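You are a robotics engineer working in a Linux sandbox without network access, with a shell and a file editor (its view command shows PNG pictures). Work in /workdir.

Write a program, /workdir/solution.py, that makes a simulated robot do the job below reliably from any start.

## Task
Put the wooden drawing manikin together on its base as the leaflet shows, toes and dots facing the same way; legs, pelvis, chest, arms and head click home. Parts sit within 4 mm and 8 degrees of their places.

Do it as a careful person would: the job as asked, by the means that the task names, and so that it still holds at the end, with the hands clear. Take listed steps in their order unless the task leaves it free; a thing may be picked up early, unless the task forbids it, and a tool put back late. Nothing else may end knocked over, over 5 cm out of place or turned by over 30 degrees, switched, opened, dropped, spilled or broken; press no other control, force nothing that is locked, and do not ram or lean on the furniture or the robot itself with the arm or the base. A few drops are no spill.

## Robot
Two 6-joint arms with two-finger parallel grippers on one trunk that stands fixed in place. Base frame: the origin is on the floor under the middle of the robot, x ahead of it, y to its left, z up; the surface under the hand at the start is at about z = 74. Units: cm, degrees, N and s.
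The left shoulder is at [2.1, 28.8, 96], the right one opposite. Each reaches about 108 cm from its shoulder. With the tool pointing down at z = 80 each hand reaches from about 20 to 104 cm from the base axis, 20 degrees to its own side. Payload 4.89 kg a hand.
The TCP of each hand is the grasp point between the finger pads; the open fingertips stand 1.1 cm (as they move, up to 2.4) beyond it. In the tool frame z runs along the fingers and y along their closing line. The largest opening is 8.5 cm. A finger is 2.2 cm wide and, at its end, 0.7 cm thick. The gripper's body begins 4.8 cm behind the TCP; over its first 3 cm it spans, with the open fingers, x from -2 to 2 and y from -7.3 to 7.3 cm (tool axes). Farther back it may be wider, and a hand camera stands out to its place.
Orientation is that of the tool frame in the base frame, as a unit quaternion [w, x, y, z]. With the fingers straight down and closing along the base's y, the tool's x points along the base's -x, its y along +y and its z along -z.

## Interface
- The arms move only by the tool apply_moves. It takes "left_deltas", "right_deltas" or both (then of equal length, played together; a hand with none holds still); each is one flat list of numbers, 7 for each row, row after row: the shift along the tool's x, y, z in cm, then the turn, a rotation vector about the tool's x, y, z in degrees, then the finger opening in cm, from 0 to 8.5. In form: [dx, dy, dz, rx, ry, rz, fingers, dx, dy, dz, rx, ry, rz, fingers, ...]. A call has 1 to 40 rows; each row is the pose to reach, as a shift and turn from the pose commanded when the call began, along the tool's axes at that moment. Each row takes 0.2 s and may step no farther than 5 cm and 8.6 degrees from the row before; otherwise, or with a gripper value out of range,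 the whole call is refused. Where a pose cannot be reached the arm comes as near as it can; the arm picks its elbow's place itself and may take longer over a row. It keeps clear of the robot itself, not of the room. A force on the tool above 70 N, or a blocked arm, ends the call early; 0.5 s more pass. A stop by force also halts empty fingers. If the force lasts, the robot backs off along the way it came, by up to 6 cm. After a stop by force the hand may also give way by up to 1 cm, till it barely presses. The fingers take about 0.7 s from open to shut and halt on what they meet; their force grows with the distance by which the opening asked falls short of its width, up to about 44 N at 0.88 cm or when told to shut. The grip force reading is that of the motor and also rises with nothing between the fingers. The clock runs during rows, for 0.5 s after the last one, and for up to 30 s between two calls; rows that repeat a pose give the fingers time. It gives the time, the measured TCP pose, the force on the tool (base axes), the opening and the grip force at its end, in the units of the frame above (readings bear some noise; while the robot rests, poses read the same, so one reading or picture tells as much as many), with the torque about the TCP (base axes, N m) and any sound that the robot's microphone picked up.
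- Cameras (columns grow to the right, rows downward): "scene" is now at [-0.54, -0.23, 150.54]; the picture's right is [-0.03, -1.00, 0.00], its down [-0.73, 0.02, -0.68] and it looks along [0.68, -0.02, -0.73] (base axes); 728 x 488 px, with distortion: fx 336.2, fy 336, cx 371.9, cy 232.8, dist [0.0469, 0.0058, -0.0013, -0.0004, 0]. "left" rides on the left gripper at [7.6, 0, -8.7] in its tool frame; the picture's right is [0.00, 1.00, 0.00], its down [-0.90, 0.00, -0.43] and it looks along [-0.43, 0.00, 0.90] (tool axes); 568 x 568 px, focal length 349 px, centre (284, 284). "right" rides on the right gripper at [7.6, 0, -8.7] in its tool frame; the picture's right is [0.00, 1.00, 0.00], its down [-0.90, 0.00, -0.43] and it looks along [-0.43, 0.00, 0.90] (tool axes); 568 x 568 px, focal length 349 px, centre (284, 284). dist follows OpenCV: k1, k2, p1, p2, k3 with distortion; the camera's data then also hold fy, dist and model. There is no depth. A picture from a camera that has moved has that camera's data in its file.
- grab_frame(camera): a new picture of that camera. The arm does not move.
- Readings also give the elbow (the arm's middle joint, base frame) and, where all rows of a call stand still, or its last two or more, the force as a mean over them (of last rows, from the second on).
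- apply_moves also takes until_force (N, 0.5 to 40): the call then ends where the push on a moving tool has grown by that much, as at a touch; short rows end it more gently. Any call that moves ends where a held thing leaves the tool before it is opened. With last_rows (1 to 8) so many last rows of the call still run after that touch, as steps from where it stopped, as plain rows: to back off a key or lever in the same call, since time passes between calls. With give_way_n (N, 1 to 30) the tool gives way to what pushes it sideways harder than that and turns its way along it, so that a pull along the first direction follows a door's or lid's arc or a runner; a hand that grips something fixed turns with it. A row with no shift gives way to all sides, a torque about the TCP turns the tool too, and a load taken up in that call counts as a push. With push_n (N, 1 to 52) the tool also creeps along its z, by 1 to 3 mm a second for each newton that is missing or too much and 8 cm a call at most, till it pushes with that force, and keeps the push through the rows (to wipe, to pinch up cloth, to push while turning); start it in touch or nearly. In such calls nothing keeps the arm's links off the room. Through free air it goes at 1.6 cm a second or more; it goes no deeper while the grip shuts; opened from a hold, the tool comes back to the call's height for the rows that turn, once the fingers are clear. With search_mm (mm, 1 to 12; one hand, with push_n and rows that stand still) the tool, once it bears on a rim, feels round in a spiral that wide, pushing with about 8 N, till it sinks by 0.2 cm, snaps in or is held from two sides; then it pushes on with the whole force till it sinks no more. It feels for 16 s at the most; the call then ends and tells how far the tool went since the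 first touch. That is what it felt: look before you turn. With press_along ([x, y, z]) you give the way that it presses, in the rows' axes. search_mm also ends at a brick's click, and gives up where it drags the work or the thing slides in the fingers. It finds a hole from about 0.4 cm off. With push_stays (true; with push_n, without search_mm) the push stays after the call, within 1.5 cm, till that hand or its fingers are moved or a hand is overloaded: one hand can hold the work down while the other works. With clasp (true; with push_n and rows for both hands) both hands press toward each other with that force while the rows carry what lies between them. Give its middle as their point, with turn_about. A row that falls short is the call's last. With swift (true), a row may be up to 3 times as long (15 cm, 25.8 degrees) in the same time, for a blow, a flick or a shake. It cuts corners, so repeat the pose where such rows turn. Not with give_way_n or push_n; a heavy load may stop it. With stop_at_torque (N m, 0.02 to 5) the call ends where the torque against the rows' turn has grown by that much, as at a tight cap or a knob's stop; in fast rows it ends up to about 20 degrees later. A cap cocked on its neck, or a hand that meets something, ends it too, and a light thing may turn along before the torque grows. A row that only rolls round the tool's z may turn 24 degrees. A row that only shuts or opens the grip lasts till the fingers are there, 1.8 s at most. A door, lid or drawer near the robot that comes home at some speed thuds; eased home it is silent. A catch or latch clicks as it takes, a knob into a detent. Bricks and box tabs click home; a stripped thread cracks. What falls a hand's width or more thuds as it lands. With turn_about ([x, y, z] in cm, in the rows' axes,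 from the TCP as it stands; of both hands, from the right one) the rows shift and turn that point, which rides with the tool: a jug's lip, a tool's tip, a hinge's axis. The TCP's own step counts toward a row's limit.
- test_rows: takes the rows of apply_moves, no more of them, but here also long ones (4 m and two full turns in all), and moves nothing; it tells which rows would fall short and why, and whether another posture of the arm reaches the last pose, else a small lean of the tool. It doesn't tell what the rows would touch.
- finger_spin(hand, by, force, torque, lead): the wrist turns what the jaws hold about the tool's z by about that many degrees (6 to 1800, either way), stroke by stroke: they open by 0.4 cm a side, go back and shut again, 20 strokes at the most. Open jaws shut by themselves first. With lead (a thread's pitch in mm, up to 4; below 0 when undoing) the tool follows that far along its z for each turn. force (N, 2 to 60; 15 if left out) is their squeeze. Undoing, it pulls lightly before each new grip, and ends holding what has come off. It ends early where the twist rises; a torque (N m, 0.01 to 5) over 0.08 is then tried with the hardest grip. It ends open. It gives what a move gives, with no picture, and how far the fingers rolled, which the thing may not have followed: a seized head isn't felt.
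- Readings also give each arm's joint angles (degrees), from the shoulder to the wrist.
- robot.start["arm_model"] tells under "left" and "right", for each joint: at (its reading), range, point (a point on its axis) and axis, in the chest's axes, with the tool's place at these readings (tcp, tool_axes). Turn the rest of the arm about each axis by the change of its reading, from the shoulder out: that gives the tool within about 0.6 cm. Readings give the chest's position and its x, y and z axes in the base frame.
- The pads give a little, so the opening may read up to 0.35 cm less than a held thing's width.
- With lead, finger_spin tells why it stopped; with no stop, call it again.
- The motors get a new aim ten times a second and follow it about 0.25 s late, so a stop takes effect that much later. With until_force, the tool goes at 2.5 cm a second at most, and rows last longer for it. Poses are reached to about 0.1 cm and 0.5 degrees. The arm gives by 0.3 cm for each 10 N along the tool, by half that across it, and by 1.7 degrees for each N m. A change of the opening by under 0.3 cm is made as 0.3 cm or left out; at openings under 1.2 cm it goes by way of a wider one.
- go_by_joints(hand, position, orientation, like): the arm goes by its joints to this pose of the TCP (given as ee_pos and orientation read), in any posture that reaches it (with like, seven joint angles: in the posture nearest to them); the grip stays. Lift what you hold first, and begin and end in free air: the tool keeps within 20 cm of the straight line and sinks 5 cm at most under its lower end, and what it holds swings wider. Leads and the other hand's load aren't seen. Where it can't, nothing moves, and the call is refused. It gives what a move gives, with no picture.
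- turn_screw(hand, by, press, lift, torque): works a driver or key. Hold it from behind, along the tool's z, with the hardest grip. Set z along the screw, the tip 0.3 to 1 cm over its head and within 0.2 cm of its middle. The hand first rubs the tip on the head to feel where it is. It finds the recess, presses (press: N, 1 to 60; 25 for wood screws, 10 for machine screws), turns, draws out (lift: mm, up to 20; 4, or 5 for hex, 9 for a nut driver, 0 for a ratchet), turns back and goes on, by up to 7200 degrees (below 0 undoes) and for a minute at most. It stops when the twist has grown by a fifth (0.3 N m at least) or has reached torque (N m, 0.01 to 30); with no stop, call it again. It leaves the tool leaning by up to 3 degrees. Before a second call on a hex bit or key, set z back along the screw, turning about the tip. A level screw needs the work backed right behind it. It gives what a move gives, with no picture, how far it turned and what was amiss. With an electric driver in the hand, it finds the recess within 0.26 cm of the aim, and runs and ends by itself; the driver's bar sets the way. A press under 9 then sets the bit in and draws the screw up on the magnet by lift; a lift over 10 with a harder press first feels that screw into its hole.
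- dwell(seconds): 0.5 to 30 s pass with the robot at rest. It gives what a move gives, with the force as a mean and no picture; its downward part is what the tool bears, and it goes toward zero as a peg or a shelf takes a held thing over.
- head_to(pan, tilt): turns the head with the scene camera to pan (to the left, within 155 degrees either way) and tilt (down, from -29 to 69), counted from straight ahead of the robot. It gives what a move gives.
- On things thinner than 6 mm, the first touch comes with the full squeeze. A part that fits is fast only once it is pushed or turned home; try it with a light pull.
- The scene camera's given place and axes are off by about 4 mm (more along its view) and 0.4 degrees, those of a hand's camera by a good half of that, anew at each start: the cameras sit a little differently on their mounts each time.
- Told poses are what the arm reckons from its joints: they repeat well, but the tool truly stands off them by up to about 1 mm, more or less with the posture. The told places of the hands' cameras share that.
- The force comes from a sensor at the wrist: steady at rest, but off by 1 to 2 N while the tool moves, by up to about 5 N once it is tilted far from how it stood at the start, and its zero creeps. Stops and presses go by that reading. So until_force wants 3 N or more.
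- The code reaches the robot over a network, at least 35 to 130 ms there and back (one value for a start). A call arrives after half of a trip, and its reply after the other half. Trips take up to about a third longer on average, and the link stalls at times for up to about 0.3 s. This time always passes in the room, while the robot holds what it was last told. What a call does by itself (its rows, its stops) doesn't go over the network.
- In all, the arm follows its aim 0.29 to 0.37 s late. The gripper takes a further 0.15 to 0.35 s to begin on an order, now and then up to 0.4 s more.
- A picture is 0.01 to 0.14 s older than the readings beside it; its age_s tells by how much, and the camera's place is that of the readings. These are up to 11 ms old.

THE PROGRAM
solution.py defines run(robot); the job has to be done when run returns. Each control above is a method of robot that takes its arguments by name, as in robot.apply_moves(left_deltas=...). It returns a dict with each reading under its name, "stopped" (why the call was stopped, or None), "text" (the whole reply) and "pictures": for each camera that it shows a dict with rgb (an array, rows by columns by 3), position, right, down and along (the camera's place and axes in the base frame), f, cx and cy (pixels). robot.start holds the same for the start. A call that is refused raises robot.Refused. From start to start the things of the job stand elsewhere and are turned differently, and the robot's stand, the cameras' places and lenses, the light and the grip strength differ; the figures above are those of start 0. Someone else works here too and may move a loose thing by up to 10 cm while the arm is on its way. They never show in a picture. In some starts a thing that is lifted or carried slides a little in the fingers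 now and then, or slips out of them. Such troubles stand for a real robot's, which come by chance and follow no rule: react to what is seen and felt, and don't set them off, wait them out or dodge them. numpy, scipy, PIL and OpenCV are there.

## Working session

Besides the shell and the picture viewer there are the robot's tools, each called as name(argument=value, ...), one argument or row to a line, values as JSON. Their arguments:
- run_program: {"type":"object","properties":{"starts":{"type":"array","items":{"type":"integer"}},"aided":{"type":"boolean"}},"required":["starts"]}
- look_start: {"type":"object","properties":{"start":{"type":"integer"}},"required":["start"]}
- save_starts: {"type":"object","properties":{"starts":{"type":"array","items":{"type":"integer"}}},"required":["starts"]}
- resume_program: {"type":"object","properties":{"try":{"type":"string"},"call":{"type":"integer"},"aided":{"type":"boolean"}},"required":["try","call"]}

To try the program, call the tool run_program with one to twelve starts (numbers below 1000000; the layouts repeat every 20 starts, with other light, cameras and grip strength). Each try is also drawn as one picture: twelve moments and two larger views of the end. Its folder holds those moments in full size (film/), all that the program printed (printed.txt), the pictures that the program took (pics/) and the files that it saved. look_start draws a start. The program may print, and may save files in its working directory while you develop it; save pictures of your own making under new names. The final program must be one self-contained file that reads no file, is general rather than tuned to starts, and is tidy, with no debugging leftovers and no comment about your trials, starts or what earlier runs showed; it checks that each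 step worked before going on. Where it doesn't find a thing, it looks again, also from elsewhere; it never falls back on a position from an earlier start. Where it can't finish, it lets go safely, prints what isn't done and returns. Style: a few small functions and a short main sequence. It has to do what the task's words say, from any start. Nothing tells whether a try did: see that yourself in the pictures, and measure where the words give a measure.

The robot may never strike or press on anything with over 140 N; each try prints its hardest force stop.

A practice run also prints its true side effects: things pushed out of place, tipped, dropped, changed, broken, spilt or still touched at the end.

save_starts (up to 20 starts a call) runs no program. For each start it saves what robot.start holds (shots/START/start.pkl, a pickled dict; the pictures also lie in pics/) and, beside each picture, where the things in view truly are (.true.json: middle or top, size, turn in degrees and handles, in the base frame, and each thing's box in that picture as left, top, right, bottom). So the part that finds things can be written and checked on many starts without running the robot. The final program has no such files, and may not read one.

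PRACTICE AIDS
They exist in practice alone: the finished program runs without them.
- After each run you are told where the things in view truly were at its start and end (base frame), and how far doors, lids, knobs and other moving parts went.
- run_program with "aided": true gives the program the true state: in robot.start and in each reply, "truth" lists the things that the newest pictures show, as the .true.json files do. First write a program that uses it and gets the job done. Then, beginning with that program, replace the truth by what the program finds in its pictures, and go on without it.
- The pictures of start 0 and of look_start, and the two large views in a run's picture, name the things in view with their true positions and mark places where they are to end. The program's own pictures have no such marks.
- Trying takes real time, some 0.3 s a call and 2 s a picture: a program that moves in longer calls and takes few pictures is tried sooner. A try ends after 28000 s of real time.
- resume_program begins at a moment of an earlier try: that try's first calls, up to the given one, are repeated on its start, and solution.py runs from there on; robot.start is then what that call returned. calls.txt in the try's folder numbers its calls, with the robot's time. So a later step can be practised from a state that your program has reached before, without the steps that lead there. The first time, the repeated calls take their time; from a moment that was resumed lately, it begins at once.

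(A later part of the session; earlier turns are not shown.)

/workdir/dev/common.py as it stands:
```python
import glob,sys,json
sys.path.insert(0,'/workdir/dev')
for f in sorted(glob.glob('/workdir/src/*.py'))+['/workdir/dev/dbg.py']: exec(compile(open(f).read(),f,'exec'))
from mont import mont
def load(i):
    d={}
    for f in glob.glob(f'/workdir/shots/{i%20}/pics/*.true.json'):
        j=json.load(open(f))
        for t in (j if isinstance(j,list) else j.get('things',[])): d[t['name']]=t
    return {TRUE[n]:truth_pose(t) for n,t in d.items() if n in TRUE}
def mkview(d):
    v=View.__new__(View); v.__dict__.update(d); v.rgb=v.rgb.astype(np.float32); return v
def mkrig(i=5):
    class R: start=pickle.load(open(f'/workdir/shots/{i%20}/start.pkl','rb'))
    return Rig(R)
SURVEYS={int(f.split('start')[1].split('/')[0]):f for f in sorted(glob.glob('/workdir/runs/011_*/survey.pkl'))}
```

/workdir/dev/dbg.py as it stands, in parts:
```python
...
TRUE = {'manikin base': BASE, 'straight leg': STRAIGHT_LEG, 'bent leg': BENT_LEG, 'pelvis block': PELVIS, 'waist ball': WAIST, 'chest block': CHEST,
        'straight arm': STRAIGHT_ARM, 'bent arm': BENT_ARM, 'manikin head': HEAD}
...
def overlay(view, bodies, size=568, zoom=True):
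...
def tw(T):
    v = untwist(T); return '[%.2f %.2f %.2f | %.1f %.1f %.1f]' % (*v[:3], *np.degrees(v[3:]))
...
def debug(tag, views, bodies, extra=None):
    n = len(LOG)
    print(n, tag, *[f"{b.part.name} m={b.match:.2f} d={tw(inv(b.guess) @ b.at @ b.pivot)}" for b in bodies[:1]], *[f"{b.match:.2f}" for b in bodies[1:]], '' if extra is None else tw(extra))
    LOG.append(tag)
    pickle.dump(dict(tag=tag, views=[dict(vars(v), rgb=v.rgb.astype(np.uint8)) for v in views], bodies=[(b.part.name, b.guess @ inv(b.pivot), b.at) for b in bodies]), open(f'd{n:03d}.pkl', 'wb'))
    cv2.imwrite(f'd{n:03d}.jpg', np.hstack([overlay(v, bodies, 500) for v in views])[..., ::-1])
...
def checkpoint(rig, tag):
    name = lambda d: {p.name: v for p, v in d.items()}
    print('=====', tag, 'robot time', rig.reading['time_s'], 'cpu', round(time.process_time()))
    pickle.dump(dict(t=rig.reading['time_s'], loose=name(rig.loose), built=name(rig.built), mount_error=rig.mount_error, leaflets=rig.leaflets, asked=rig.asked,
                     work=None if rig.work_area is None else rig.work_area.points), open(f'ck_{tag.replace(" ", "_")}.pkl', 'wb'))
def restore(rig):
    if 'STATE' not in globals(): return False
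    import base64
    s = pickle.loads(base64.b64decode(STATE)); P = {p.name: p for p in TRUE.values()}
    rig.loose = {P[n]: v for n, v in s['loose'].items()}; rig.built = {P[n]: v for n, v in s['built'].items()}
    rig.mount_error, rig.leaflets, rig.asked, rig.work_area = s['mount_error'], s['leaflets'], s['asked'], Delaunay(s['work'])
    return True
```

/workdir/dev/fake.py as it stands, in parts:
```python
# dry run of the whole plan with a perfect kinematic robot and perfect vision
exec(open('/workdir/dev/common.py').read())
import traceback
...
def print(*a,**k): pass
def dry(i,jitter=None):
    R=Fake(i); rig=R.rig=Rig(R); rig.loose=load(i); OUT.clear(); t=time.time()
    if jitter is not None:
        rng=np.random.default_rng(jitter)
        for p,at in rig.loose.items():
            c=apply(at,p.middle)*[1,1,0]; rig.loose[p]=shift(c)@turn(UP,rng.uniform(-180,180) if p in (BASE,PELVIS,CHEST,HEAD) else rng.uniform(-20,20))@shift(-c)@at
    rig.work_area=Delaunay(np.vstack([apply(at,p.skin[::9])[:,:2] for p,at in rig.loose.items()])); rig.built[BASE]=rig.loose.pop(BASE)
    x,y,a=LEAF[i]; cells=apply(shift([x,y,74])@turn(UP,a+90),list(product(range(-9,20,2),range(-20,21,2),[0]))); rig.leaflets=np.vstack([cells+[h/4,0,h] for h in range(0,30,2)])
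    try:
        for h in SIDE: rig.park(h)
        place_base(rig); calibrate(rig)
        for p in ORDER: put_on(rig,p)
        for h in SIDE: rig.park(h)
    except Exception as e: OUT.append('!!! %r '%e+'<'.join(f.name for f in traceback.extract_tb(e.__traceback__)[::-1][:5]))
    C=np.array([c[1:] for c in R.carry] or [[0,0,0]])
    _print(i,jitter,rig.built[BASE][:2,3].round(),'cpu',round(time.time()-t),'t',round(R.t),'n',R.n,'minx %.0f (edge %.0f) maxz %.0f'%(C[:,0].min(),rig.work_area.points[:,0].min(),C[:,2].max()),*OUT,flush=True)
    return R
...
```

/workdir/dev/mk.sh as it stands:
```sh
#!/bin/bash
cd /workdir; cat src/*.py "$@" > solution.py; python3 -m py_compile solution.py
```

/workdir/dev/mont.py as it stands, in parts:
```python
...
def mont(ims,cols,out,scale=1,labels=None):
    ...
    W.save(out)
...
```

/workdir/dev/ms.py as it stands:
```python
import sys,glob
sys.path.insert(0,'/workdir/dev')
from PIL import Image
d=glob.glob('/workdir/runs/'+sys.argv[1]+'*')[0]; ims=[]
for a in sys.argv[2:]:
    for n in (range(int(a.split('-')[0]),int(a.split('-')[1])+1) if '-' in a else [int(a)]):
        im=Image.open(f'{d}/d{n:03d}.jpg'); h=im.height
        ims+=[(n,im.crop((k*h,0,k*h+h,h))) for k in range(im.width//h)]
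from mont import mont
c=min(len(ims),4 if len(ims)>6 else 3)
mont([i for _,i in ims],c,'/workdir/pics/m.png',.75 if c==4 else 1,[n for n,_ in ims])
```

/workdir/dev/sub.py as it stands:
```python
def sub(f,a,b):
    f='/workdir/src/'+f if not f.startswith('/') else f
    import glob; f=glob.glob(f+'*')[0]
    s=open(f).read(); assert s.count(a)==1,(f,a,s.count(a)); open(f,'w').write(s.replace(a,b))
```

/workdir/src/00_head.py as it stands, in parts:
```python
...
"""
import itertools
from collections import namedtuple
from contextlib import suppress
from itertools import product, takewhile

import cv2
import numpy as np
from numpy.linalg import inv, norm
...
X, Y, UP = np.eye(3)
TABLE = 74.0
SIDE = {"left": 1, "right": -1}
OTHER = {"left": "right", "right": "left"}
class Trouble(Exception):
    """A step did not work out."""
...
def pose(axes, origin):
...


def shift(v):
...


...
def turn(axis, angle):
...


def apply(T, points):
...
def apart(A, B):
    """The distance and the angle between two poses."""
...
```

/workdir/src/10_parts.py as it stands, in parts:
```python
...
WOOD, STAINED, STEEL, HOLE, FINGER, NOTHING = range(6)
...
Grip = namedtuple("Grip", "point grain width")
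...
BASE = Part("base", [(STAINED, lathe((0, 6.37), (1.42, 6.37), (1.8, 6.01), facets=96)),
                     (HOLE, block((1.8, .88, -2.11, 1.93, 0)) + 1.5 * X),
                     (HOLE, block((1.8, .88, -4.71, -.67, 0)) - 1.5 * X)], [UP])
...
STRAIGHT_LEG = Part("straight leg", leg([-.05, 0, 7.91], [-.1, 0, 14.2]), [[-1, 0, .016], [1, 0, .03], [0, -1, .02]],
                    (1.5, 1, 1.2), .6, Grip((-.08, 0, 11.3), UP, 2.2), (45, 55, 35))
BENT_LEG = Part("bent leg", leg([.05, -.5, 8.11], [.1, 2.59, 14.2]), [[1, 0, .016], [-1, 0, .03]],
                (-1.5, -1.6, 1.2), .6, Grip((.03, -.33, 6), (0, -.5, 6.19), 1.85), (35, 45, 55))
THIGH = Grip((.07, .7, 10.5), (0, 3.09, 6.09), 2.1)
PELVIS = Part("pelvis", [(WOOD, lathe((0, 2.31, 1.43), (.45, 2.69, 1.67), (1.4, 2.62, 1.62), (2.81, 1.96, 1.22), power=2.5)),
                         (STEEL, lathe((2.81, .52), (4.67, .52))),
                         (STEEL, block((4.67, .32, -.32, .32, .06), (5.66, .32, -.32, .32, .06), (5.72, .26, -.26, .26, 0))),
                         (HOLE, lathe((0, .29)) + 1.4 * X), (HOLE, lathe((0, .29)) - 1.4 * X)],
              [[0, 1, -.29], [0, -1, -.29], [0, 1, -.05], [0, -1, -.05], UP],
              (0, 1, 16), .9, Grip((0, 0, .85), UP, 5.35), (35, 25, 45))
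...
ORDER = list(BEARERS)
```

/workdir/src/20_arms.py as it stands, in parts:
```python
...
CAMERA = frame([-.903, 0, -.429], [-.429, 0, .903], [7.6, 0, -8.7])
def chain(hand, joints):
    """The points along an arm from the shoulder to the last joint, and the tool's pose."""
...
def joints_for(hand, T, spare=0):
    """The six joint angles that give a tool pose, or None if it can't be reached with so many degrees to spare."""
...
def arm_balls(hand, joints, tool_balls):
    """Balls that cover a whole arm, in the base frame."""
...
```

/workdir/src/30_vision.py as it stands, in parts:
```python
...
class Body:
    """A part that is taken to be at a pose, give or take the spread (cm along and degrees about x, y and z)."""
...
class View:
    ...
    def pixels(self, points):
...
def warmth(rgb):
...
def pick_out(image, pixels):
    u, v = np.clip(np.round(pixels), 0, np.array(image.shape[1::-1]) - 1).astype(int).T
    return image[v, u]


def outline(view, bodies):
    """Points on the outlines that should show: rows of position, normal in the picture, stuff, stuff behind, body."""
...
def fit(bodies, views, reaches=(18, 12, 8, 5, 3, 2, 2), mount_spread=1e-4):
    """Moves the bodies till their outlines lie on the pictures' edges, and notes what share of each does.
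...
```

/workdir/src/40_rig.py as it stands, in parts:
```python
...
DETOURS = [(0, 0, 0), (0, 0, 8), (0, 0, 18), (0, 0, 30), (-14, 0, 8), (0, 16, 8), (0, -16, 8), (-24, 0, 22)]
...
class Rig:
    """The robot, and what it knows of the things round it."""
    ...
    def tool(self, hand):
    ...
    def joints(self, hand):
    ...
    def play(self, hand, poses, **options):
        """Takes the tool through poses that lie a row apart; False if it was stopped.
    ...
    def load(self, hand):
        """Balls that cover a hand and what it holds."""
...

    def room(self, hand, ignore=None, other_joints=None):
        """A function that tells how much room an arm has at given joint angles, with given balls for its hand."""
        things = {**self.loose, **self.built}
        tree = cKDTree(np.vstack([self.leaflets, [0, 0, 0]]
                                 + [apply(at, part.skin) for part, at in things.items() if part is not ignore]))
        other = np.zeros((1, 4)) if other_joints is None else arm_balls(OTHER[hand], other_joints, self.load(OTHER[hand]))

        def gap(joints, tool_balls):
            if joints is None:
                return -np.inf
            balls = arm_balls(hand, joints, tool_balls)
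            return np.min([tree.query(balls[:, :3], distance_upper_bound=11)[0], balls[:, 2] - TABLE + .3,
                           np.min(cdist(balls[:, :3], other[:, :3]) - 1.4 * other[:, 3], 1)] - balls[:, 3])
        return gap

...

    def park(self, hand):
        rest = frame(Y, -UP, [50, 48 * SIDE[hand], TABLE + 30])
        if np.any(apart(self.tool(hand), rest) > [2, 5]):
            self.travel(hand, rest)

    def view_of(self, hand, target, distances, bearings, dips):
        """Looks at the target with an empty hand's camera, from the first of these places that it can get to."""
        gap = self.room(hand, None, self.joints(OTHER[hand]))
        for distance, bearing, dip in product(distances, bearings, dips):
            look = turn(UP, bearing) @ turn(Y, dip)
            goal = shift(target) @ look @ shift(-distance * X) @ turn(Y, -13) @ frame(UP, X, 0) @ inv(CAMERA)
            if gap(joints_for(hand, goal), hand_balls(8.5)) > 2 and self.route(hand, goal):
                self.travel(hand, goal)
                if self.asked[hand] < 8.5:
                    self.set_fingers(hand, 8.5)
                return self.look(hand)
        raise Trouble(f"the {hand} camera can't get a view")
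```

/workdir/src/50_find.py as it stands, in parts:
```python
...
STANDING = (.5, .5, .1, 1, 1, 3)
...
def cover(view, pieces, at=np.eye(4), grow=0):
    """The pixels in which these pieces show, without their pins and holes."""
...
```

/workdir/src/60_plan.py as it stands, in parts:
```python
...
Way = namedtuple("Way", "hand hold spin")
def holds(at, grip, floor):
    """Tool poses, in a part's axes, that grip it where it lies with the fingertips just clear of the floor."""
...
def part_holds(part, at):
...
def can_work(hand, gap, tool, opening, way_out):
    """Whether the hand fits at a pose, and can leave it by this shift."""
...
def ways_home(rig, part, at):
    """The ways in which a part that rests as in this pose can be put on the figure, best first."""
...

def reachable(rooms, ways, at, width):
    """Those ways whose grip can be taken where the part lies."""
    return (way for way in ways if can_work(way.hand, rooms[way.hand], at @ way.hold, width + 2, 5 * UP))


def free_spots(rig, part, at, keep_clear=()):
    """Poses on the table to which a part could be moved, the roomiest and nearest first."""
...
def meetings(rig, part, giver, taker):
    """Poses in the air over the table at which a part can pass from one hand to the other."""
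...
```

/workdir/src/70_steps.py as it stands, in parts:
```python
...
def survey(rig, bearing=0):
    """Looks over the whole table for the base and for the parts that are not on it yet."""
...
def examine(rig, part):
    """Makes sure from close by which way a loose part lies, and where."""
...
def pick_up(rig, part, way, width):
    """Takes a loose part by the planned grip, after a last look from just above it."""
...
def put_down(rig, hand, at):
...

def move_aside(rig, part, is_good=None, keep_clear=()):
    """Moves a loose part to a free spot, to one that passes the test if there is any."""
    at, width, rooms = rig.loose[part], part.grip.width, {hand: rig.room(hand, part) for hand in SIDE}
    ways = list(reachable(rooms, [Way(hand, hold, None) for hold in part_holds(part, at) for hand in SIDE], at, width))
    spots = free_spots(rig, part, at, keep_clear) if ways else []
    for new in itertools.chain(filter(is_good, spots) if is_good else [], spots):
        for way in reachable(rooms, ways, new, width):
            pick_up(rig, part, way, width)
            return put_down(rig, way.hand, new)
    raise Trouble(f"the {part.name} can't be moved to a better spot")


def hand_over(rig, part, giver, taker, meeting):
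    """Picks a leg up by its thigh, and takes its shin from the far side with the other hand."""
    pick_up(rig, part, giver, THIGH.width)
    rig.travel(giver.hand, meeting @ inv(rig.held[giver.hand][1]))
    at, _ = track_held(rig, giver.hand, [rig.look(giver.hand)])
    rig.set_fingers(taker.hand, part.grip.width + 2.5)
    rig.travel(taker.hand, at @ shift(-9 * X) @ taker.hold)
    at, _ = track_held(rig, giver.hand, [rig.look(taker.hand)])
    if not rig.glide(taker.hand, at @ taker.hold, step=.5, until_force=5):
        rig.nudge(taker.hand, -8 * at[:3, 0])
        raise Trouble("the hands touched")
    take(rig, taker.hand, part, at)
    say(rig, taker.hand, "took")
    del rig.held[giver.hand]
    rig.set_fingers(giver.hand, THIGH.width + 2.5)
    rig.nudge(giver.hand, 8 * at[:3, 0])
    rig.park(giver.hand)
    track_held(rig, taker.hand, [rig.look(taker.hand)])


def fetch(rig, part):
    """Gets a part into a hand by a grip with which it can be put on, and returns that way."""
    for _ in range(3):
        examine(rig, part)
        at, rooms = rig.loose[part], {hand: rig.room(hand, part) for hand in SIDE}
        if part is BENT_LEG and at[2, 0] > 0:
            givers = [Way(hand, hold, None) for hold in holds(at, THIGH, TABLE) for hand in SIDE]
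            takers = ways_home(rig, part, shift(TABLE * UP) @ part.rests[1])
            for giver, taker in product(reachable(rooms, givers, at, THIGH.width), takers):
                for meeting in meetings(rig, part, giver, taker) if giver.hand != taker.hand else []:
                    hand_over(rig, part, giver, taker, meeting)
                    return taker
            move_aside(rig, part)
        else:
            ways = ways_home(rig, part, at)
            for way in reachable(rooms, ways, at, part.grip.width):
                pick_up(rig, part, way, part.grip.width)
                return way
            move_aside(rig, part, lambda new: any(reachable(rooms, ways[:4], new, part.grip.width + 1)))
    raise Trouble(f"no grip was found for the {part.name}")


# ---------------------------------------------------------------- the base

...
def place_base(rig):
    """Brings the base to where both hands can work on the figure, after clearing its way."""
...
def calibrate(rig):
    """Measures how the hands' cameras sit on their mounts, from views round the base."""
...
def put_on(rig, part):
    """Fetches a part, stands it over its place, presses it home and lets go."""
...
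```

```bash
cd /workdir && cat > /tmp/p.py <<'E'
import sys,re; sys.path.insert(0,'/workdir/dev')
from sub import sub
sub('00','''import itertools
from collections import namedtuple
from contextlib import suppress
from itertools import product, takewhile
''','''from collections import namedtuple
from contextlib import suppress
from copy import copy
from functools import cache
from itertools import chain, product, takewhile
''')
for f in ('20_arms','40_rig'):
    p=f'/workdir/src/{f}.py'; s=open(p).read(); open(p,'w').write(re.sub(r'\bchain\(','posture(',s))
sub('70','itertools.chain(','chain(')
p='/workdir/src/40_rig.py'; s=open(p).read()
a=s.index('    def room('); b=s.index('    def park(')
s=s[:a]+'''    def room(self, hand, ignore=None, other_joints=None, berth=0):
        """A function that tells how much room an arm has at given joint angles, with given balls for its hand.

        The figure counts as wider by the berth.
        """
        things = [apply(at, part.skin) for part, at in {**self.loose, **self.built}.items() if part is not ignore]
        things += [apply(at, part.skin[::9]) + berth * side for part, at in self.built.items()
                   for side in (X, -X, Y, -Y, UP) if berth and part is not BASE]
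        tree = cKDTree(np.vstack([self.leaflets, [0, 0, 0], *things]))
        other = np.zeros((1, 4)) if other_joints is None else arm_balls(OTHER[hand], other_joints, self.load(OTHER[hand]))

        def gap(joints, tool_balls):
            if joints is None:
                return -np.inf
            balls = arm_balls(hand, joints, tool_balls)
            return np.min([tree.query(balls[:, :3], distance_upper_bound=11)[0], balls[:, 2] - TABLE + .3,
                           np.min(cdist(balls[:, :3], other[:, :3]) - 1.4 * other[:, 3], 1)] - balls[:, 3])
        return gap

    def route(self, hand, goal):
        """Tool poses along a clear way to the goal, the closer together the less room there is, or None."""
        start, gap, balls = self.tool(hand), self.room(hand, None, self.joints(OTHER[hand])), self.load(hand)
        end_gaps = np.array([gap(self.joints(hand), balls), gap(joints_for(hand, goal), balls)])
        stops = [shift(by) @ T for T in (start, goal) for by in DETOURS + [-9 * T[:3, 2]]]
        angles = [self.joints(hand)] + [joints_for(hand, T) for T in stops[1:]]

        def between(i, j, straight, share):
            T = posture(hand, angles[i] + share * (angles[j] - angles[i]))[1]
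            return pose(T[:3, :3], (stops[i] + share * (stops[j] - stops[i]))[:3, 3]) if straight else T

        @cache
        def stretch(i, j, straight):
            poses, share, last = [], 0, angles[i]
            while share < 1:
                T = between(i, j, straight, share)
                q = joints_for(hand, T)
                room = gap(q, balls)
                if room < min(2, *(end_gaps - .3 + .2 * norm((T - [start, goal])[:, :3, 3], axis=1))) or norm(q - last) > 30:
                    return None
                poses, last = poses + [T], q
                length = 100 * np.max(apart(T, between(i, j, straight, share + .01)) / [1, 1.8])
                share += min(np.clip(room, .5, 3.8) / (length + .01), 10 / (np.abs(angles[j] - angles[i]).max() + .01))
            return poses

        def cost(path):
            points = np.array([stops[i][:3, 3] for i in path])
            off_table = (self.work_area.find_simplex(points[:, :2]) < 0).sum() if hand in self.held else 0
            return norm(np.diff(points, axis=0), axis=1).sum() + 30 * off_table

        n, usable = len(stops) // 2, [i for i, q in enumerate(angles) if q is not None and end_gaps[1] > 0]
        paths = [list(dict.fromkeys([0, i, j, n])) for i, j in product(usable, usable) if i < n <= j]
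        for straight, path in product((True, False), sorted(paths, key=cost)):
            if all(stretch(i, j, straight) for i, j in zip(path, path[1:])):
                return [T for i, j in zip(path, path[1:]) for T in stretch(i, j, straight)][1:] + [goal]
        return None

    def travel(self, hand, goal, poses=None):
        """Takes the tool through free air to the goal."""
        poses = poses or self.route(hand, goal)
        if poses is None:
            raise Trouble(f"the {hand} hand has no clear way")
        if not self.play(hand, poses) or np.any(apart(self.tool(hand), goal) > [1, 3]):
            raise Trouble(f"the {hand} hand did not arrive: {self.reading['stopped']}")

'''+s[b:]
open(p,'w').write(s)
sub('40','''> 2 and self.route(hand, goal):
                self.travel(hand, goal)''','''> 2 and (poses := self.route(hand, goal)):
                self.travel(hand, goal, poses)''')
sub('60','''def reachable(rooms, ways, at, width):
    """Those ways whose grip can be taken where the part lies."""
    return (way for way in ways if can_work(way.hand, rooms[way.hand], at @ way.hold, width + 2, 5 * UP))
''','''def reach_test(rig, part):
    """A function that tells which of some ways can be taken with the part lying at a given pose."""
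    rooms = {hand: rig.room(hand, part, berth=3) for hand in SIDE}

    def reachable(ways, at, width=part.grip.width):
        return (way for way in ways if can_work(way.hand, rooms[way.hand], at @ way.hold, width + 2, 5 * UP))
    return reachable


def foresee(rig, part):
    """A copy of the rig in which things stand as they will when it is this part's turn."""
    later = copy(rig)
    later.built = {**{p: rig.built[BASE] @ p.place for p in ORDER[:ORDER.index(part)]}, **rig.built}
    later.loose = {p: at for p, at in rig.loose.items() if p not in later.built}
    return later
''')
p='/workdir/src/70_steps.py'; s=open(p).read()
a=s.index('def move_aside('); b=s.index('def hand_over(')
s=s[:a]+'''def move_aside(rig, part, is_good=None, keep_clear=()):
    """Moves a loose part to a free spot, to one that passes the test if there is any."""
    at, reachable = rig.loose[part], reach_test(rig, part)
    hands = sorted(SIDE, key=lambda hand: -SIDE[hand] * at[1, 3])
    ways = list(reachable([Way(hand, hold, None) for hold in part_holds(part, at) for hand in hands], at))
    spots = free_spots(rig, part, at, keep_clear) if ways else []
    for new in chain(filter(is_good, spots) if is_good else [], spots):
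        for way in reachable(ways, new):
            pick_up(rig, part, way, part.grip.width)
            return put_down(rig, way.hand, new)
    raise Trouble(f"the {part.name} can't be moved to a better spot")


def lay_ready(rig, part):
    """Moves a loose part if, when its turn comes, it can't be gripped as it must be to go on."""
    later = foresee(rig, part)
    reachable = reach_test(later, part)
    if not any(reachable(ways_home(later, part, rig.loose[part]), rig.loose[part])):
        examine(rig, part)
        best = ways_home(later, part, rig.loose[part])[:4]
        move_aside(rig, part, lambda new: any(reachable(best, new, part.grip.width + 1)))


'''+s[b:]
a=s.index('def fetch('); b=s.index('# ---------------------------------------------------------------- the base')
s=s[:a]+'''def fetch(rig, part):
    """Gets a part into a hand by a grip with which it can be put on, and returns that way."""
    for _ in range(3):
        examine(rig, part)
        at, reachable = rig.loose[part], reach_test(rig, part)
        if part in SECOND_GRIPS and at[2, 0] > .5:
            grip = SECOND_GRIPS[part]
            givers = reachable([Way(hand, hold, None) for hold in holds(at, grip, TABLE) for hand in SIDE], at, grip.width)
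            for giver, taker in product(givers, ways_home(rig, part, shift(TABLE * UP) @ part.rests[0])):
                for meeting in meetings(rig, part, giver, taker) if giver.hand != taker.hand else []:
                    hand_over(rig, part, giver, taker, meeting)
                    return taker
            move_aside(rig, part)
        else:
            for way in reachable(ways_home(rig, part, at), at):
                pick_up(rig, part, way, part.grip.width)
                return way
            lay_ready(rig, part)
    raise Trouble(f"no grip was found for the {part.name}")


'''+s[b:]
s=s.replace('THIGH.width','SECOND_GRIPS[part].width').replace('"""Picks a leg up by its thigh, and takes its shin from the far side with the other hand."""','"""Picks up a leg that lies on the wrong side, and takes it from its far side with the other hand."""')
open(p,'w').write(s)
sub('10','[[1, 0, .016], [-1, 0, .03]],','[[-1, 0, .03], [1, 0, .016]],')
sub('10','THIGH = Grip((.07, .7, 10.5), (0, 3.09, 6.09), 2.1)','SECOND_GRIPS = {STRAIGHT_LEG: Grip((-.03, 0, 5.8), UP, 1.8), BENT_LEG: Grip((.07, .7, 10.5), (0, 3.09, 6.09), 2.1)}')
sub('/workdir/dev/fake.py','''        for p in ORDER: put_on(rig,p)
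''','''        for p in ORDER:
            if p is PELVIS:
                for q in ORDER[2:]: lay_ready(rig,q)
            put_on(rig,p)
''')
E
python3 /tmp/p.py; (python3 dev/fake.py 0 1 2 3 4 > /tmp/f1.txt & python3 dev/fake.py 5 6 7 8 9 > /tmp/f2.txt; wait; cat /tmp/f1.txt /tmp/f2.txt)
```

```text
0 None [73.  2.] cpu 32 t 638 n 236 minx 60 (edge 57) maxz 115 slide SL:r46(22/-90/28) BL:r32(22/-90/18) mvP mvC mvSA P:l34(22/110/28) WB:l50(22/110/18) C:l35(22/110/18) BA:r-4(22/-90/28) SA:r32(22/-90/28) H:r44(22/-110/28)
1 None [78.  2.] cpu 16 t 669 n 244 minx 64 (edge 68) maxz 113 mvP slide SL:r46(22/-90/28) BL:r32(22/-90/18) mvP mvC mvSA P:l34(22/110/28) WB:l50(22/110/18) C:l45(22/130/28) BA:r-4(22/-90/28) SA:r27(22/-90/28) H:l44(22/110/28)
2 None [73.  2.] cpu 18 t 636 n 235 minx 67 (edge 63) maxz 115 slide SL:r46(22/-90/28) BL:r32(22/-90/18) mvP mvSA mvH P:l34(22/110/28) WB:l50(22/110/18) C:l35(22/110/18) BA:r-4(22/-90/28) SA:r37(22/-90/28) H:r44(22/-110/28)
3 None [73.  2.] cpu 13 t 258 n 90 minx 64 (edge 60) maxz 97 slide SL:r46(22/-90/28) BL:r32(22/-90/18) mvP mvC !!! Trouble("the chest can't be moved to a better spot") move_aside<w<lay_ready<dry
4 None [73.  2.] cpu 21 t 605 n 221 minx 63 (edge 62) maxz 111 slide SL:r46(22/-90/28) BL:r32(22/-90/18) mvP mvSA P:l29(22/90/28) WB:l50(22/110/18) C:l45(22/130/28) BA:r-4(22/-90/28) SA:r37(22/-90/28) H:r44(22/-110/28)
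5 None [73.  2.] cpu 28 t 695 n 252 minx 59 (edge 57) maxz 111 slide SL:r46(22/-90/28) BL:r32(22/-90/18) mvP mvC mvSA mvH P:l24(22/90/28) WB:r50(22/-110/18) C:l45(22/130/28) BA:r-4(22/-90/28) SA:r32(22/-90/28) H:l44(22/110/28)
6 None [74.  6.] cpu 22 t 597 n 219 minx 62 (edge 60) maxz 110 slide SL:r46(22/-90/28) BL:r32(22/-90/18) mvP mvSA P:l24(22/90/28) WB:l50(22/110/18) C:l45(22/130/28) BA:r-4(22/-90/28) SA:r32(22/-90/28) H:l44(22/110/28)
7 None [73.  2.] cpu 17 t 635 n 233 minx 59 (edge 58) maxz 111 slide SL:r46(22/-90/28) BL:r32(22/-90/18) mvC mvSA mvH P:l34(22/110/28) WB:r50(22/-110/18) C:l45(22/130/28) BA:r-4(22/-90/28) SA:r37(22/-90/28) H:r44(22/-110/28)
8 None [73. -1.] cpu 25 t 635 n 230 minx 62 (edge 61) maxz 111 slide SL:r46(22/-90/28) BL:r32(22/-90/18) mvP mvC mvSA P:l24(22/90/28) WB:l50(22/110/18) C:l45(22/130/28) BA:r-4(22/-90/28) SA:r22(22/-90/28) H:r44(22/-110/28)
9 None [73.  2.] cpu 23 t 645 n 234 minx 62 (edge 58) maxz 111 slide SL:r46(22/-90/28) BL:r32(22/-90/18) mvP mvSA mvH P:l24(22/90/28) WB:l50(22/110/18) C:l45(22/130/28) BA:r-4(22/-90/28) SA:r37(22/-90/28) H:l44(22/110/28)
```

```bash
cd /workdir && cat > dev/e5.py <<'E'
def run(robot):
    rig = Rig(robot)
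    fresh = not restore(rig); calibrated = not fresh
    for attempt in range(4):
        try:
            if fresh: survey(rig); checkpoint(rig, 'survey')
            fresh = True
            if len(rig.built) == 1 and not calibrated:
                place_base(rig); calibrate(rig); calibrated = True
            for part in ORDER:
                if part in rig.built: continue
                if part is PELVIS:
                    checkpoint(rig, 'stage')
                    for q in ORDER[2:]: lay_ready(rig, q)
                checkpoint(rig, part.name); put_on(rig, part)
            break
        except Trouble as t:
            print('TROUBLE', t)
            if rig.held: return
    for h in SIDE: rig.park(h)
E
python3 - <<'E'
import sys; sys.path.insert(0,'/workdir/dev')
from sub import sub
sub('70','''        debug("calibrate", views, [base], error)
        if base.match < .5:''','''        debug("calibrate", views, [base], error)
        if base.match < .7:''')
E
dev/mk.sh dev/dbg.py dev/e5.py && echo ok
```

```text
ok
```

run_program(
  starts=[0,25],
  aided=true,
)

```text
start 0: the program ran to its end; ended at 181 s after 70 calls; force stops 0; side effects: mk leg straight is still touched; picture: runs/013_start0/film.png
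truly, at the start (base frame, cm): manikin base middle [63.1, -8.2, 74.9], turned -161.0 degrees; waist ball middle [90.1, 18.0, 74.9], turned -12.0 degrees; straight leg middle [59.8, -27.9, 75.1], turned -92.0 degrees; bent leg middle [63.8, 14.6, 75.1], turned -106.0 degrees; pelvis block middle [76.9, -19.1, 75.1], turned -11.0 degrees; chest block middle [85.5, 2.9, 75.7], turned -131.0 degrees; straight arm middle [78.1, 15.9, 74.7], turned -107.0 degrees; bent arm middle [69.8, -34.8, 74.6], turned -110.0 degrees; manikin head middle [84.0, -32.1, 75.4], turned -139.0 degrees
truly, at the end (base frame, cm): manikin base middle [73.1, 2.1, 74.9], turned -19.0 degrees; waist ball middle [90.1, 18.0, 74.9], turned -12.0 degrees; straight leg middle [75.8, 1.2, 85.7], turned -19.0 degrees; bent leg middle [63.8, 14.6, 75.1], turned -106.0 degrees; pelvis block middle [76.9, -19.1, 75.1], turned -11.0 degrees; chest block middle [85.5, 2.9, 75.7], turned -131.0 degrees; straight arm middle [78.1, 15.9, 74.7], turned -107.0 degrees; bent arm middle [69.8, -34.8, 74.6], turned -110.0 degrees; manikin head middle [84.0, -32.1, 75.4], turned -139.0 degrees; leaflet middle [106.9, 12.8, 87.3], turned -87.0 degrees
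truly, parts that move: red mailer right inner wall turns from 90 (shut) to 0 (open) degrees: 0 at the start, 0 to 0 on the way, 0 at the end; red mailer right front ear turns from 90 (shut) to 0 (open) degrees: -0 at the start, -0 to -0 on the way, -0 at the end; red mailer right wall top turns from 90 (shut) to 0 (open) degrees: -0 at the start, -0 to -0 on the way, -0 at the end; red mailer right outer wall turns from 90 (shut) to 0 (open) degrees: -0 at the start, -0 to -0 on the way, -0 at the end
0 survey bent arm m=0.00 d=[0.00 -0.00 -0.00 | 0.0 -0.0 -0.0] 0.00 0.00 0.00 0.00 0.00 0.00 0.00 0.00 
===== survey robot time 24.4 cpu 39
1 base base m=0.99 d=[-0.22 0.09 -0.11 | -0.0 0.0 -0.3] 
base gripped t 70.2 [58.35 -9.66 77.27] F [1.1, 1.3, 2.8] T [-0.19, 0.01, -0.04] w 4.1 g 21.2 stop  {}
2 base base m=0.97 d=[0.25 -0.08 -0.08 | -0.0 -0.0 -0.7] 
3 calibrate base m=0.92 d=[-0.19 0.18 0.15 | 0.0 0.0 -0.0] [0.27 0.12 -0.10 | -0.1 -0.0 0.0]
4 calibrate base m=0.91 d=[0.00 0.05 -0.01 | -0.0 0.0 -0.0] [0.16 0.07 -0.12 | -0.2 -0.2 0.1]
===== straight leg robot time 128.4 cpu 59
5 examine straight leg m=0.96 d=[-0.02 -0.01 0.03 | 0.1 -0.0 0.0] 0.96 
6 before grip straight leg m=0.85 d=[-0.03 -0.06 -0.01 | -0.1 -0.1 0.0] 
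gripped t 166.4 [ 60.64 -32.41  76.71] F [-0.2, -0.5, -0.2] T [0.17, 0.03, -0.02] w 2.07 g 43.6 stop  {}
7 held straight leg m=0.79 d=[0.04 0.03 -0.16 | 1.5 -0.8 -0.0] 1.00 
8 held straight leg m=0.29 d=[-0.01 0.04 0.30 | -0.8 -1.7 8.5] 0.89 
9 held straight leg m=0.09 d=[0.13 -0.05 0.22 | 0.5 -1.2 0.1] 0.85 
10 held straight leg m=0.15 d=[-0.30 0.07 -0.10 | 1.1 0.6 -2.7] 0.89 
11 held straight leg m=0.11 d=[0.05 0.01 0.10 | -0.6 -0.9 1.8] 0.85 
12 held straight leg m=0.11 d=[0.02 -0.01 0.31 | -3.1 2.7 10.5] 0.86 
13 held straight leg m=0.23 d=[0.34 -0.11 -0.13 | -0.1 -0.7 -0.1] 0.88 
14 held straight leg m=0.29 d=[-0.04 0.00 0.19 | 3.9 6.0 9.6] 0.90 
15 held straight leg m=0.17 d=[-0.03 0.09 0.57 | 0.5 1.1 17.1] 0.90 
TROUBLE the straight leg has shifted in the fingers

start 25: the program ran to its end; ended at 436 s after 180 calls; force stops 0; side effects: mk leg bent is still touched; picture: runs/013_start25/film.png
truly, at the start (base frame, cm): manikin base middle [70.4, -1.5, 74.9], turned 162.0 degrees; waist ball middle [89.0, -18.6, 74.9], turned -89.0 degrees; straight leg middle [59.4, -24.5, 75.1], turned -89.0 degrees; bent leg middle [66.2, 24.2, 75.1], turned -88.0 degrees; pelvis block middle [79.3, -16.0, 75.1], turned 147.0 degrees; chest block middle [87.4, 16.6, 75.7], turned 127.0 degrees; straight arm middle [85.6, 25.8, 74.7], turned -88.0 degrees; bent arm middle [67.3, -22.2, 74.6], turned -88.0 degrees; manikin head middle [86.3, -3.2, 75.4], turned -158.0 degrees
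truly, at the end (base frame, cm): manikin base middle [72.8, 1.4, 74.9], turned -17.0 degrees; waist ball middle [89.0, -18.6, 74.9], turned -89.0 degrees; straight leg middle [74.1, 1.0, 83.1], turned -17.0 degrees; bent leg middle [71.0, 0.6, 83.9], turned -21.0 degrees; pelvis block middle [80.1, -20.9, 75.1], turned 117.0 degrees; chest block middle [87.4, 16.6, 75.7], turned 127.0 degrees; straight arm middle [85.6, 25.8, 74.7], turned -88.0 degrees; bent arm middle [67.3, -22.2, 74.6], turned -88.0 degrees; manikin head middle [86.3, -3.2, 75.4], turned -158.0 degrees; leaflet middle [105.2, 10.4, 87.3], turned -89.0 degrees
truly, parts that move: red mailer right inner wall turns from 90 (shut) to 0 (open) degrees: 0 at the start, 0 to 0 on the way, 0 at the end; red mailer right front ear turns from 90 (shut) to 0 (open) degrees: -0 at the start, -0 to -0 on the way, -0 at the end; red mailer right wall top turns from 90 (shut) to 0 (open) degrees: -0 at the start, -0 to -0 on the way, -0 at the end
t 297.1 [ 60.53 -28.96  76.81] F [0.3, -2.8, -1.7] T [0.53, 0.02, -0.04] w 2.07 g 31.7 stop  {}
13 held straight leg m=0.78 d=[0.01 -0.01 -0.02 | 0.4 -0.4 -0.3] 1.00 
14 held straight leg m=0.59 d=[0.09 -0.07 -0.02 | 0.4 -0.5 0.2] 0.89 
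   off [1.60 0.07 0.90 | 0.6 -0.2 0.1]
15 held straight leg m=0.59 d=[0.02 0.00 0.01 | 0.1 0.1 -0.0] 0.81 
   off [0.05 0.04 -0.09 | -0.1 0.2 -0.2]
lined t 317.1 [72.89  2.68 88.41] F [1.2, -1.1, -3.1] T [0.03, -0.04, 0.0] w 2.07 g 31.7 stop  {}
touch h=0.08 t 320.1 [72.9   2.65 87.6 ] F [0.7, -1.5, -1.7] T [0.1, -0.1, 0.08] w 2.07 g 32.5 stop stopped in row 12  {}
press 8 h=0.12 t 322.6 [73.04  2.65 87.63] F [0.8, -1.2, -1.4] T [0.04, -0.13, 0.04] w 2.07 g 31.7 stop stopped in row 10  {}
press 10 h=0.11 t 325.2 [73.04  2.62 87.61] F [1.0, -0.9, -0.8] T [0.01, -0.21, 0.03] w 2.07 g 31.7 stop stopped in row 10  {}
press 12 h=0.11 t 328.2 [73.12  2.67 87.6 ] F [0.9, -1.5, -0.4] T [0.0, -0.15, 0.03] w 2.07 g 31.1 stop stopped in row 12  {}
press 14 h=0.01 t 331.7 [73.09  2.63 87.51] F [0.6, -1.4, -1.7] T [0.09, -0.2, 0.03] w 2.07 g 31.8 stop stopped in row 15  {'heard': 'snap'}
16 left straight leg m=0.60 d=[0.02 -0.10 0.01 | -0.1 -0.2 -1.7] 0.85 
   sits [0.04 -0.07 0.02 | 0.0 -0.2 -2.2]
===== bent leg robot time 341.7 cpu 133
17 examine bent leg m=0.98 d=[0.00 0.01 -0.01 | -0.1 0.0 -0.0] 0.98 
18 before grip bent leg m=0.97 d=[-0.03 0.07 -0.00 | 0.0 0.4 0.0] 
gripped t 370.3 [66.62 26.84 76.62] F [0.5, -0.2, 0.1] T [0.04, 0.07, 0.0] w 1.95 g 32.3 stop  {}
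19 held bent leg m=0.87 d=[-0.05 0.02 -0.05 | 0.4 1.9 0.3] 0.00 0.00 
20 held bent leg m=0.57 d=[0.08 -0.45 0.29 | -0.8 -1.0 -4.1] 0.00 0.00 
21 held bent leg m=0.88 d=[-0.24 0.03 0.43 | -0.9 -0.5 -0.2] 1.00 0.96 
took t 398.4 [ 76.84 -19.95  88.49] F [0.2, -3.4, -0.8] T [0.5, 0.05, -0.09] w 1.72 g 31.7 stop  {}
22 held bent leg m=0.98 d=[-0.05 0.04 0.01 | -0.3 -0.0 0.8] 0.93 0.87 
23 held bent leg m=0.54 d=[-0.07 0.04 0.46 | -0.5 -1.3 -4.0] 0.58 0.64 
   off [-1.50 -0.01 1.31 | 0.2 -1.5 -3.1]
24 held bent leg m=0.63 d=[0.09 -0.02 0.01 | 0.3 0.4 2.8] 0.62 0.65 
   off [-0.01 0.01 -0.04 | 0.2 0.3 2.7]
25 held bent leg m=0.67 d=[0.01 0.01 0.00 | 0.1 -0.1 0.4] 0.62 0.63 
   off [-0.02 -0.12 -0.04 | -0.1 0.0 2.2]
26 held bent leg m=0.70 d=[0.02 -0.03 0.01 | -0.1 0.1 0.2] 0.62 0.57 
   off [0.00 -0.12 -0.04 | -0.1 0.1 2.1]
27 held bent leg m=0.64 d=[-0.01 0.01 -0.01 | -0.0 -0.1 -0.3] 0.55 0.57 
   off [-0.12 0.03 -0.04 | -0.1 0.1 -0.7]
TROUBLE the bent leg could not be lined up
```

```bash
cd /workdir && head -22 runs/013_start25/printed.txt | cut -c1-200; python3 dev/ms.py 013_start0 7 8; cp pics/m.png pics/m1.png;  python3 dev/ms.py 013_start25 20 23 27
```

```text
0 survey chest m=0.00 d=[0.00 0.00 0.00 | -0.0 -0.0 0.0] 0.00 0.00 0.00 0.00 0.00 0.00 0.00 0.00 
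===== survey robot time 24.3 cpu 45
1 base base m=0.95 d=[0.20 -0.10 0.28 | -0.0 -0.0 0.2] 
base gripped t 69.2 [65.92 -0.37 77.46] F [-0.3, -0.7, 0.2] T [0.08, -0.02, 0.03] w 3.51 g 0.0 stop  {}
2 base base m=0.04 d=[0.15 -0.25 -0.23 | -0.0 0.0 -13.2] 
TROUBLE the base is not where it was
3 survey chest m=0.00 d=[-0.00 0.00 -0.00 | 0.0 0.0 -0.0] 0.00 0.00 0.00 0.00 0.00 0.00 0.00 0.00 
===== survey robot time 98.1 cpu 102
4 examine pelvis m=0.96 d=[-0.07 0.05 0.02 | 1.3 1.8 -0.4] 0.96 
5 before grip pelvis m=0.79 d=[-0.04 -0.25 -0.01 | -0.4 1.0 -0.0] 
gripped t 155.1 [ 78.19 -17.72  76.29] F [0.7, -0.7, 2.4] T [0.09, 0.14, 0.0] w 5.34 g 32.2 stop  {}
6 held pelvis m=0.66 d=[-0.02 -0.01 -0.04 | 1.3 -0.6 0.1] 0.98 
7 base base m=0.95 d=[0.19 -0.05 0.26 | -0.0 0.0 0.2] 
base gripped t 196.5 [66.99 -7.27 77.46] F [0.2, -0.1, -0.2] T [0.01, 0.08, 0.01] w 4.06 g 18.9 stop  {}
8 base base m=0.99 d=[-0.05 -0.03 0.25 | -0.0 -0.0 0.0] 
9 calibrate base m=0.91 d=[-0.09 -0.45 -0.28 | -0.0 -0.0 0.2] [0.05 0.18 0.43 | -0.1 0.1 -0.1]
10 calibrate base m=0.90 d=[-0.08 -0.00 0.14 | 0.0 0.0 -0.2] [-0.07 0.08 -0.26 | 0.2 -0.0 0.0]
===== straight leg robot time 261.0 cpu 121
11 examine straight leg m=0.97 d=[-0.02 0.01 0.06 | -0.1 -0.3 0.0] 0.97 
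12 before grip straight leg m=0.88 d=[0.01 -0.06 -0.01 | -0.1 -0.1 0.1] 
gripped t 297.1 [ 60.53 -28.96  76.81] F [0.3, -2.8, -1.7] T [0.53, 0.02, -0.04] w 2.07 g 31.7 stop  {}
13 held straight leg m=0.78 d=[0.01 -0.01 -0.02 | 0.4 -0.4 -0.3] 1.00 
```

View /workdir/pics/m1.png

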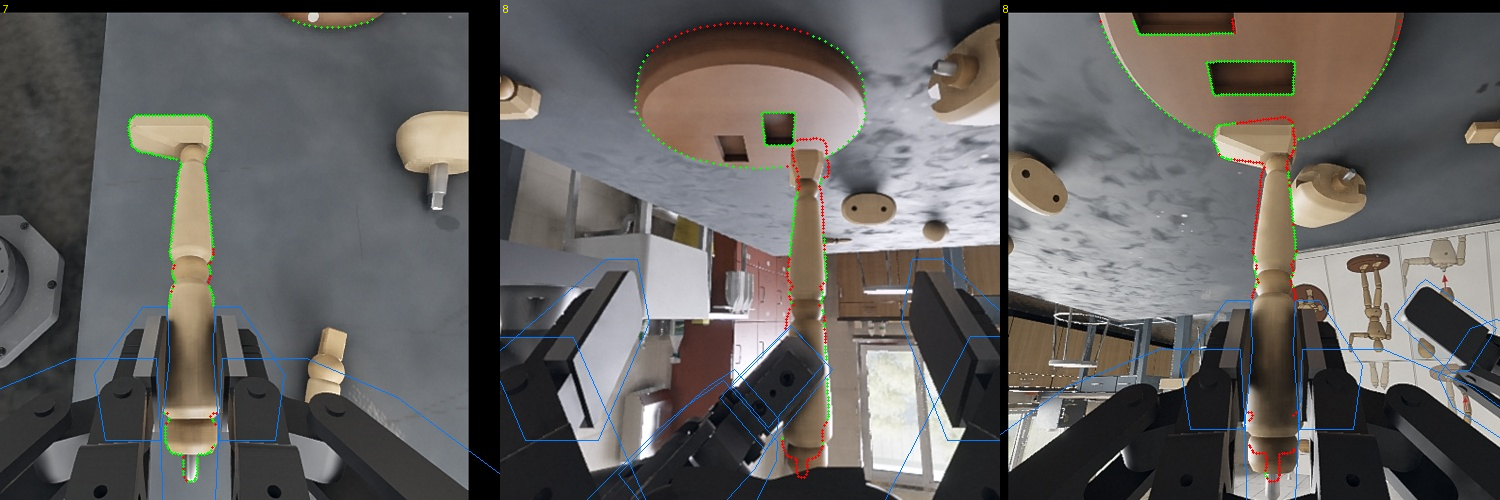

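View /workdir/pics/m.png

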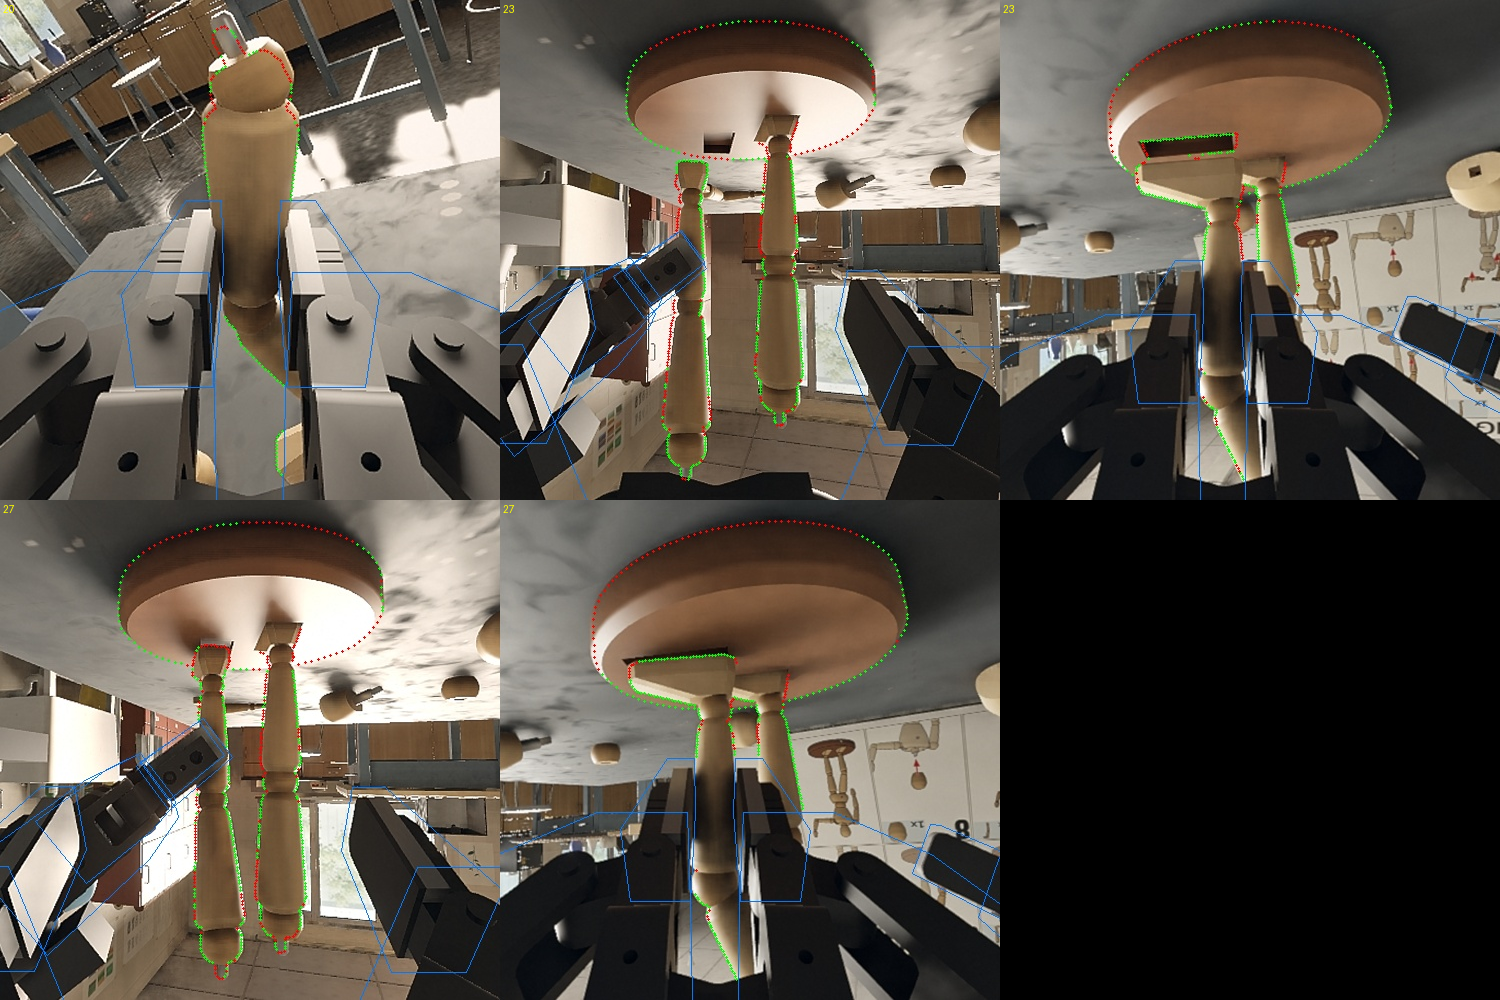

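```bash
cd /workdir && cat >> src/30_vision.py <<'E'
def search(body, others, views, motions):
    """The few of many motions that bring a body's outline onto the most edges, each unlike the better ones."""
    scores = np.zeros(len(motions))
    for view in views:
        rows = outline(view, [body] + others)
        rows = rows[(rows[:, 7] == 0) & (rows[:, 5] != HOLE)][::3]
        rgb = cv2.GaussianBlur(view.rgb, (0, 0), 1.5)
        slopes = np.stack(np.gradient(np.dstack([rgb.mean(2) / 3, warmth(rgb) / .015]), axis=(1, 0)), -1)
        slopes *= ~cover(view, view.fingers)[..., None, None] / np.hypot(norm(slopes, axis=-1, keepdims=True), 1)
        for some in np.array_split(np.arange(len(motions)), 40):
            points = rows[:, :3] @ motions[some, :3, :3].transpose(0, 2, 1) + motions[some, None, :3, 3]
            light, warm = np.einsum("mpcd,pd->cmp", pick_out(slopes, view.pixels(points)), rows[:, 3:5])
            scores[some] += (light ** 4 - warm ** 3).sum(1)
    ranked = motions[np.argsort(-scores)[:500]]
    marks = np.array([apply(motion @ body.at, body.part.skin[::50]) for motion in ranked])
    return [ranked[k] for k in range(len(ranked)) if np.all(norm(marks[:k] - marks[k], axis=2).max(1) > .3)][:3]
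E
python3 - <<'E'
import sys; sys.path.insert(0,'/workdir/dev')
from sub import sub
sub('30','''    u, v = np.clip(np.round(pixels), 0, np.array(image.shape[1::-1]) - 1).astype(int).T
    return image[v, u]''','''    at = np.clip(pixels + .5, 0, np.array(image.shape[1::-1]) - 1).astype(int)
    return image[at[..., 1], at[..., 0]]''')
E
cat > dev/t10.py <<'E'
exec(open('/workdir/dev/common.py').read())
P={p.name:p for p in TRUE.values()}
SL=np.array([shift([x,0,z])@turn(Y,a) for a in np.arange(-24,25,1.2) for x,z in product(np.arange(-1.8,1.9,.15),repeat=2)])
ims=[]
for f in sys.argv[1:]:
    r,n=f.split(':'); d=pickle.load(open(glob.glob(f'/workdir/runs/{r}/d{int(n):03d}.pkl')[0],'rb')); views=[mkview(v) for v in d['views']]
    B=[Body(P[n],g) for n,g,_ in d['bodies']]
    mid=apply(B[0].at,B[0].part.middle)
    tool=min((v.camera@inv(CAMERA) for v in views),key=lambda T:norm(T[:3,3]-mid))
    t=time.time(); M=search(B[0],B[1:],views,tool@SL@inv(tool)); print(f,round(time.time()-t,1))
    res=[]
    for m in M:
        b=[Body(B[0].part,m@B[0].at,(.3,.3,.3,3,3,3))]+[Body(x.part,x.at,STANDING) for x in B[1:]]
        fit(b,views,(8,5,3,2,2,2)); print('  ',tw(inv(tool)@m@tool),tw(inv(tool)@b[0].at@inv(B[0].at)@tool),round(b[0].match,2)); res.append(b)
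    b=max(res,key=lambda b:b[0].match); ims+=[overlay(v,b,500) for v in views]
from PIL import Image
mont([Image.fromarray(i) for i in ims],3,'/workdir/pics/m.png',1)
E
python3 dev/t10.py 013_start0:8 013_start25:14 013_start25:20 013_start25:23
```

```text
013_start0:8 1.8
   [-0.30 0.00 -0.90 | 0.0 -1.2 -0.0] [-0.40 -0.02 -0.82 | -0.3 -0.9 0.6] 0.58
   [-0.60 0.00 -0.75 | 0.0 -0.0 -0.0] [-0.42 -0.01 -0.78 | -0.0 -0.9 0.9] 0.57
   [-1.50 0.00 0.30 | -0.0 6.0 -0.0] [-1.52 -0.15 0.22 | -1.4 6.1 0.1] 0.31
013_start25:14 1.8
   [0.15 -0.00 0.15 | 0.0 -1.2 0.0] [0.03 0.01 0.07 | 0.4 -0.6 0.2] 0.54
   [-0.15 -0.00 0.15 | 0.0 -0.0 0.0] [-0.04 -0.04 0.07 | -0.2 -0.3 0.2] 0.56
   [0.60 0.00 0.90 | 0.0 1.2 0.0] [0.78 0.18 0.80 | 1.9 -0.5 -0.3] 0.33
013_start25:20 0.7
   [0.60 0.00 -0.00 | 0.0 2.4 -0.0] [0.60 -0.06 0.07 | -1.7 2.8 0.7] 0.79
   [-0.45 0.00 0.90 | 0.0 2.4 -0.0] [-0.38 -0.07 0.71 | -2.4 5.3 0.5] 0.43
   [-0.60 0.00 1.20 | -0.0 1.2 -0.0] [-0.37 -0.09 0.72 | -3.0 5.2 0.6] 0.49
013_start25:23 1.6
   [-0.30 0.00 -0.30 | -0.0 -1.2 -0.0] [-0.27 0.19 -0.31 | 3.0 -1.9 2.1] 0.59
   [-0.15 0.00 0.60 | -0.0 -8.4 -0.0] [-0.11 0.09 0.42 | 1.8 -7.9 3.3] 0.28
   [0.45 0.00 0.15 | -0.0 -1.2 -0.0] [0.35 0.01 0.10 | 0.6 -1.7 1.1] 0.28
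```

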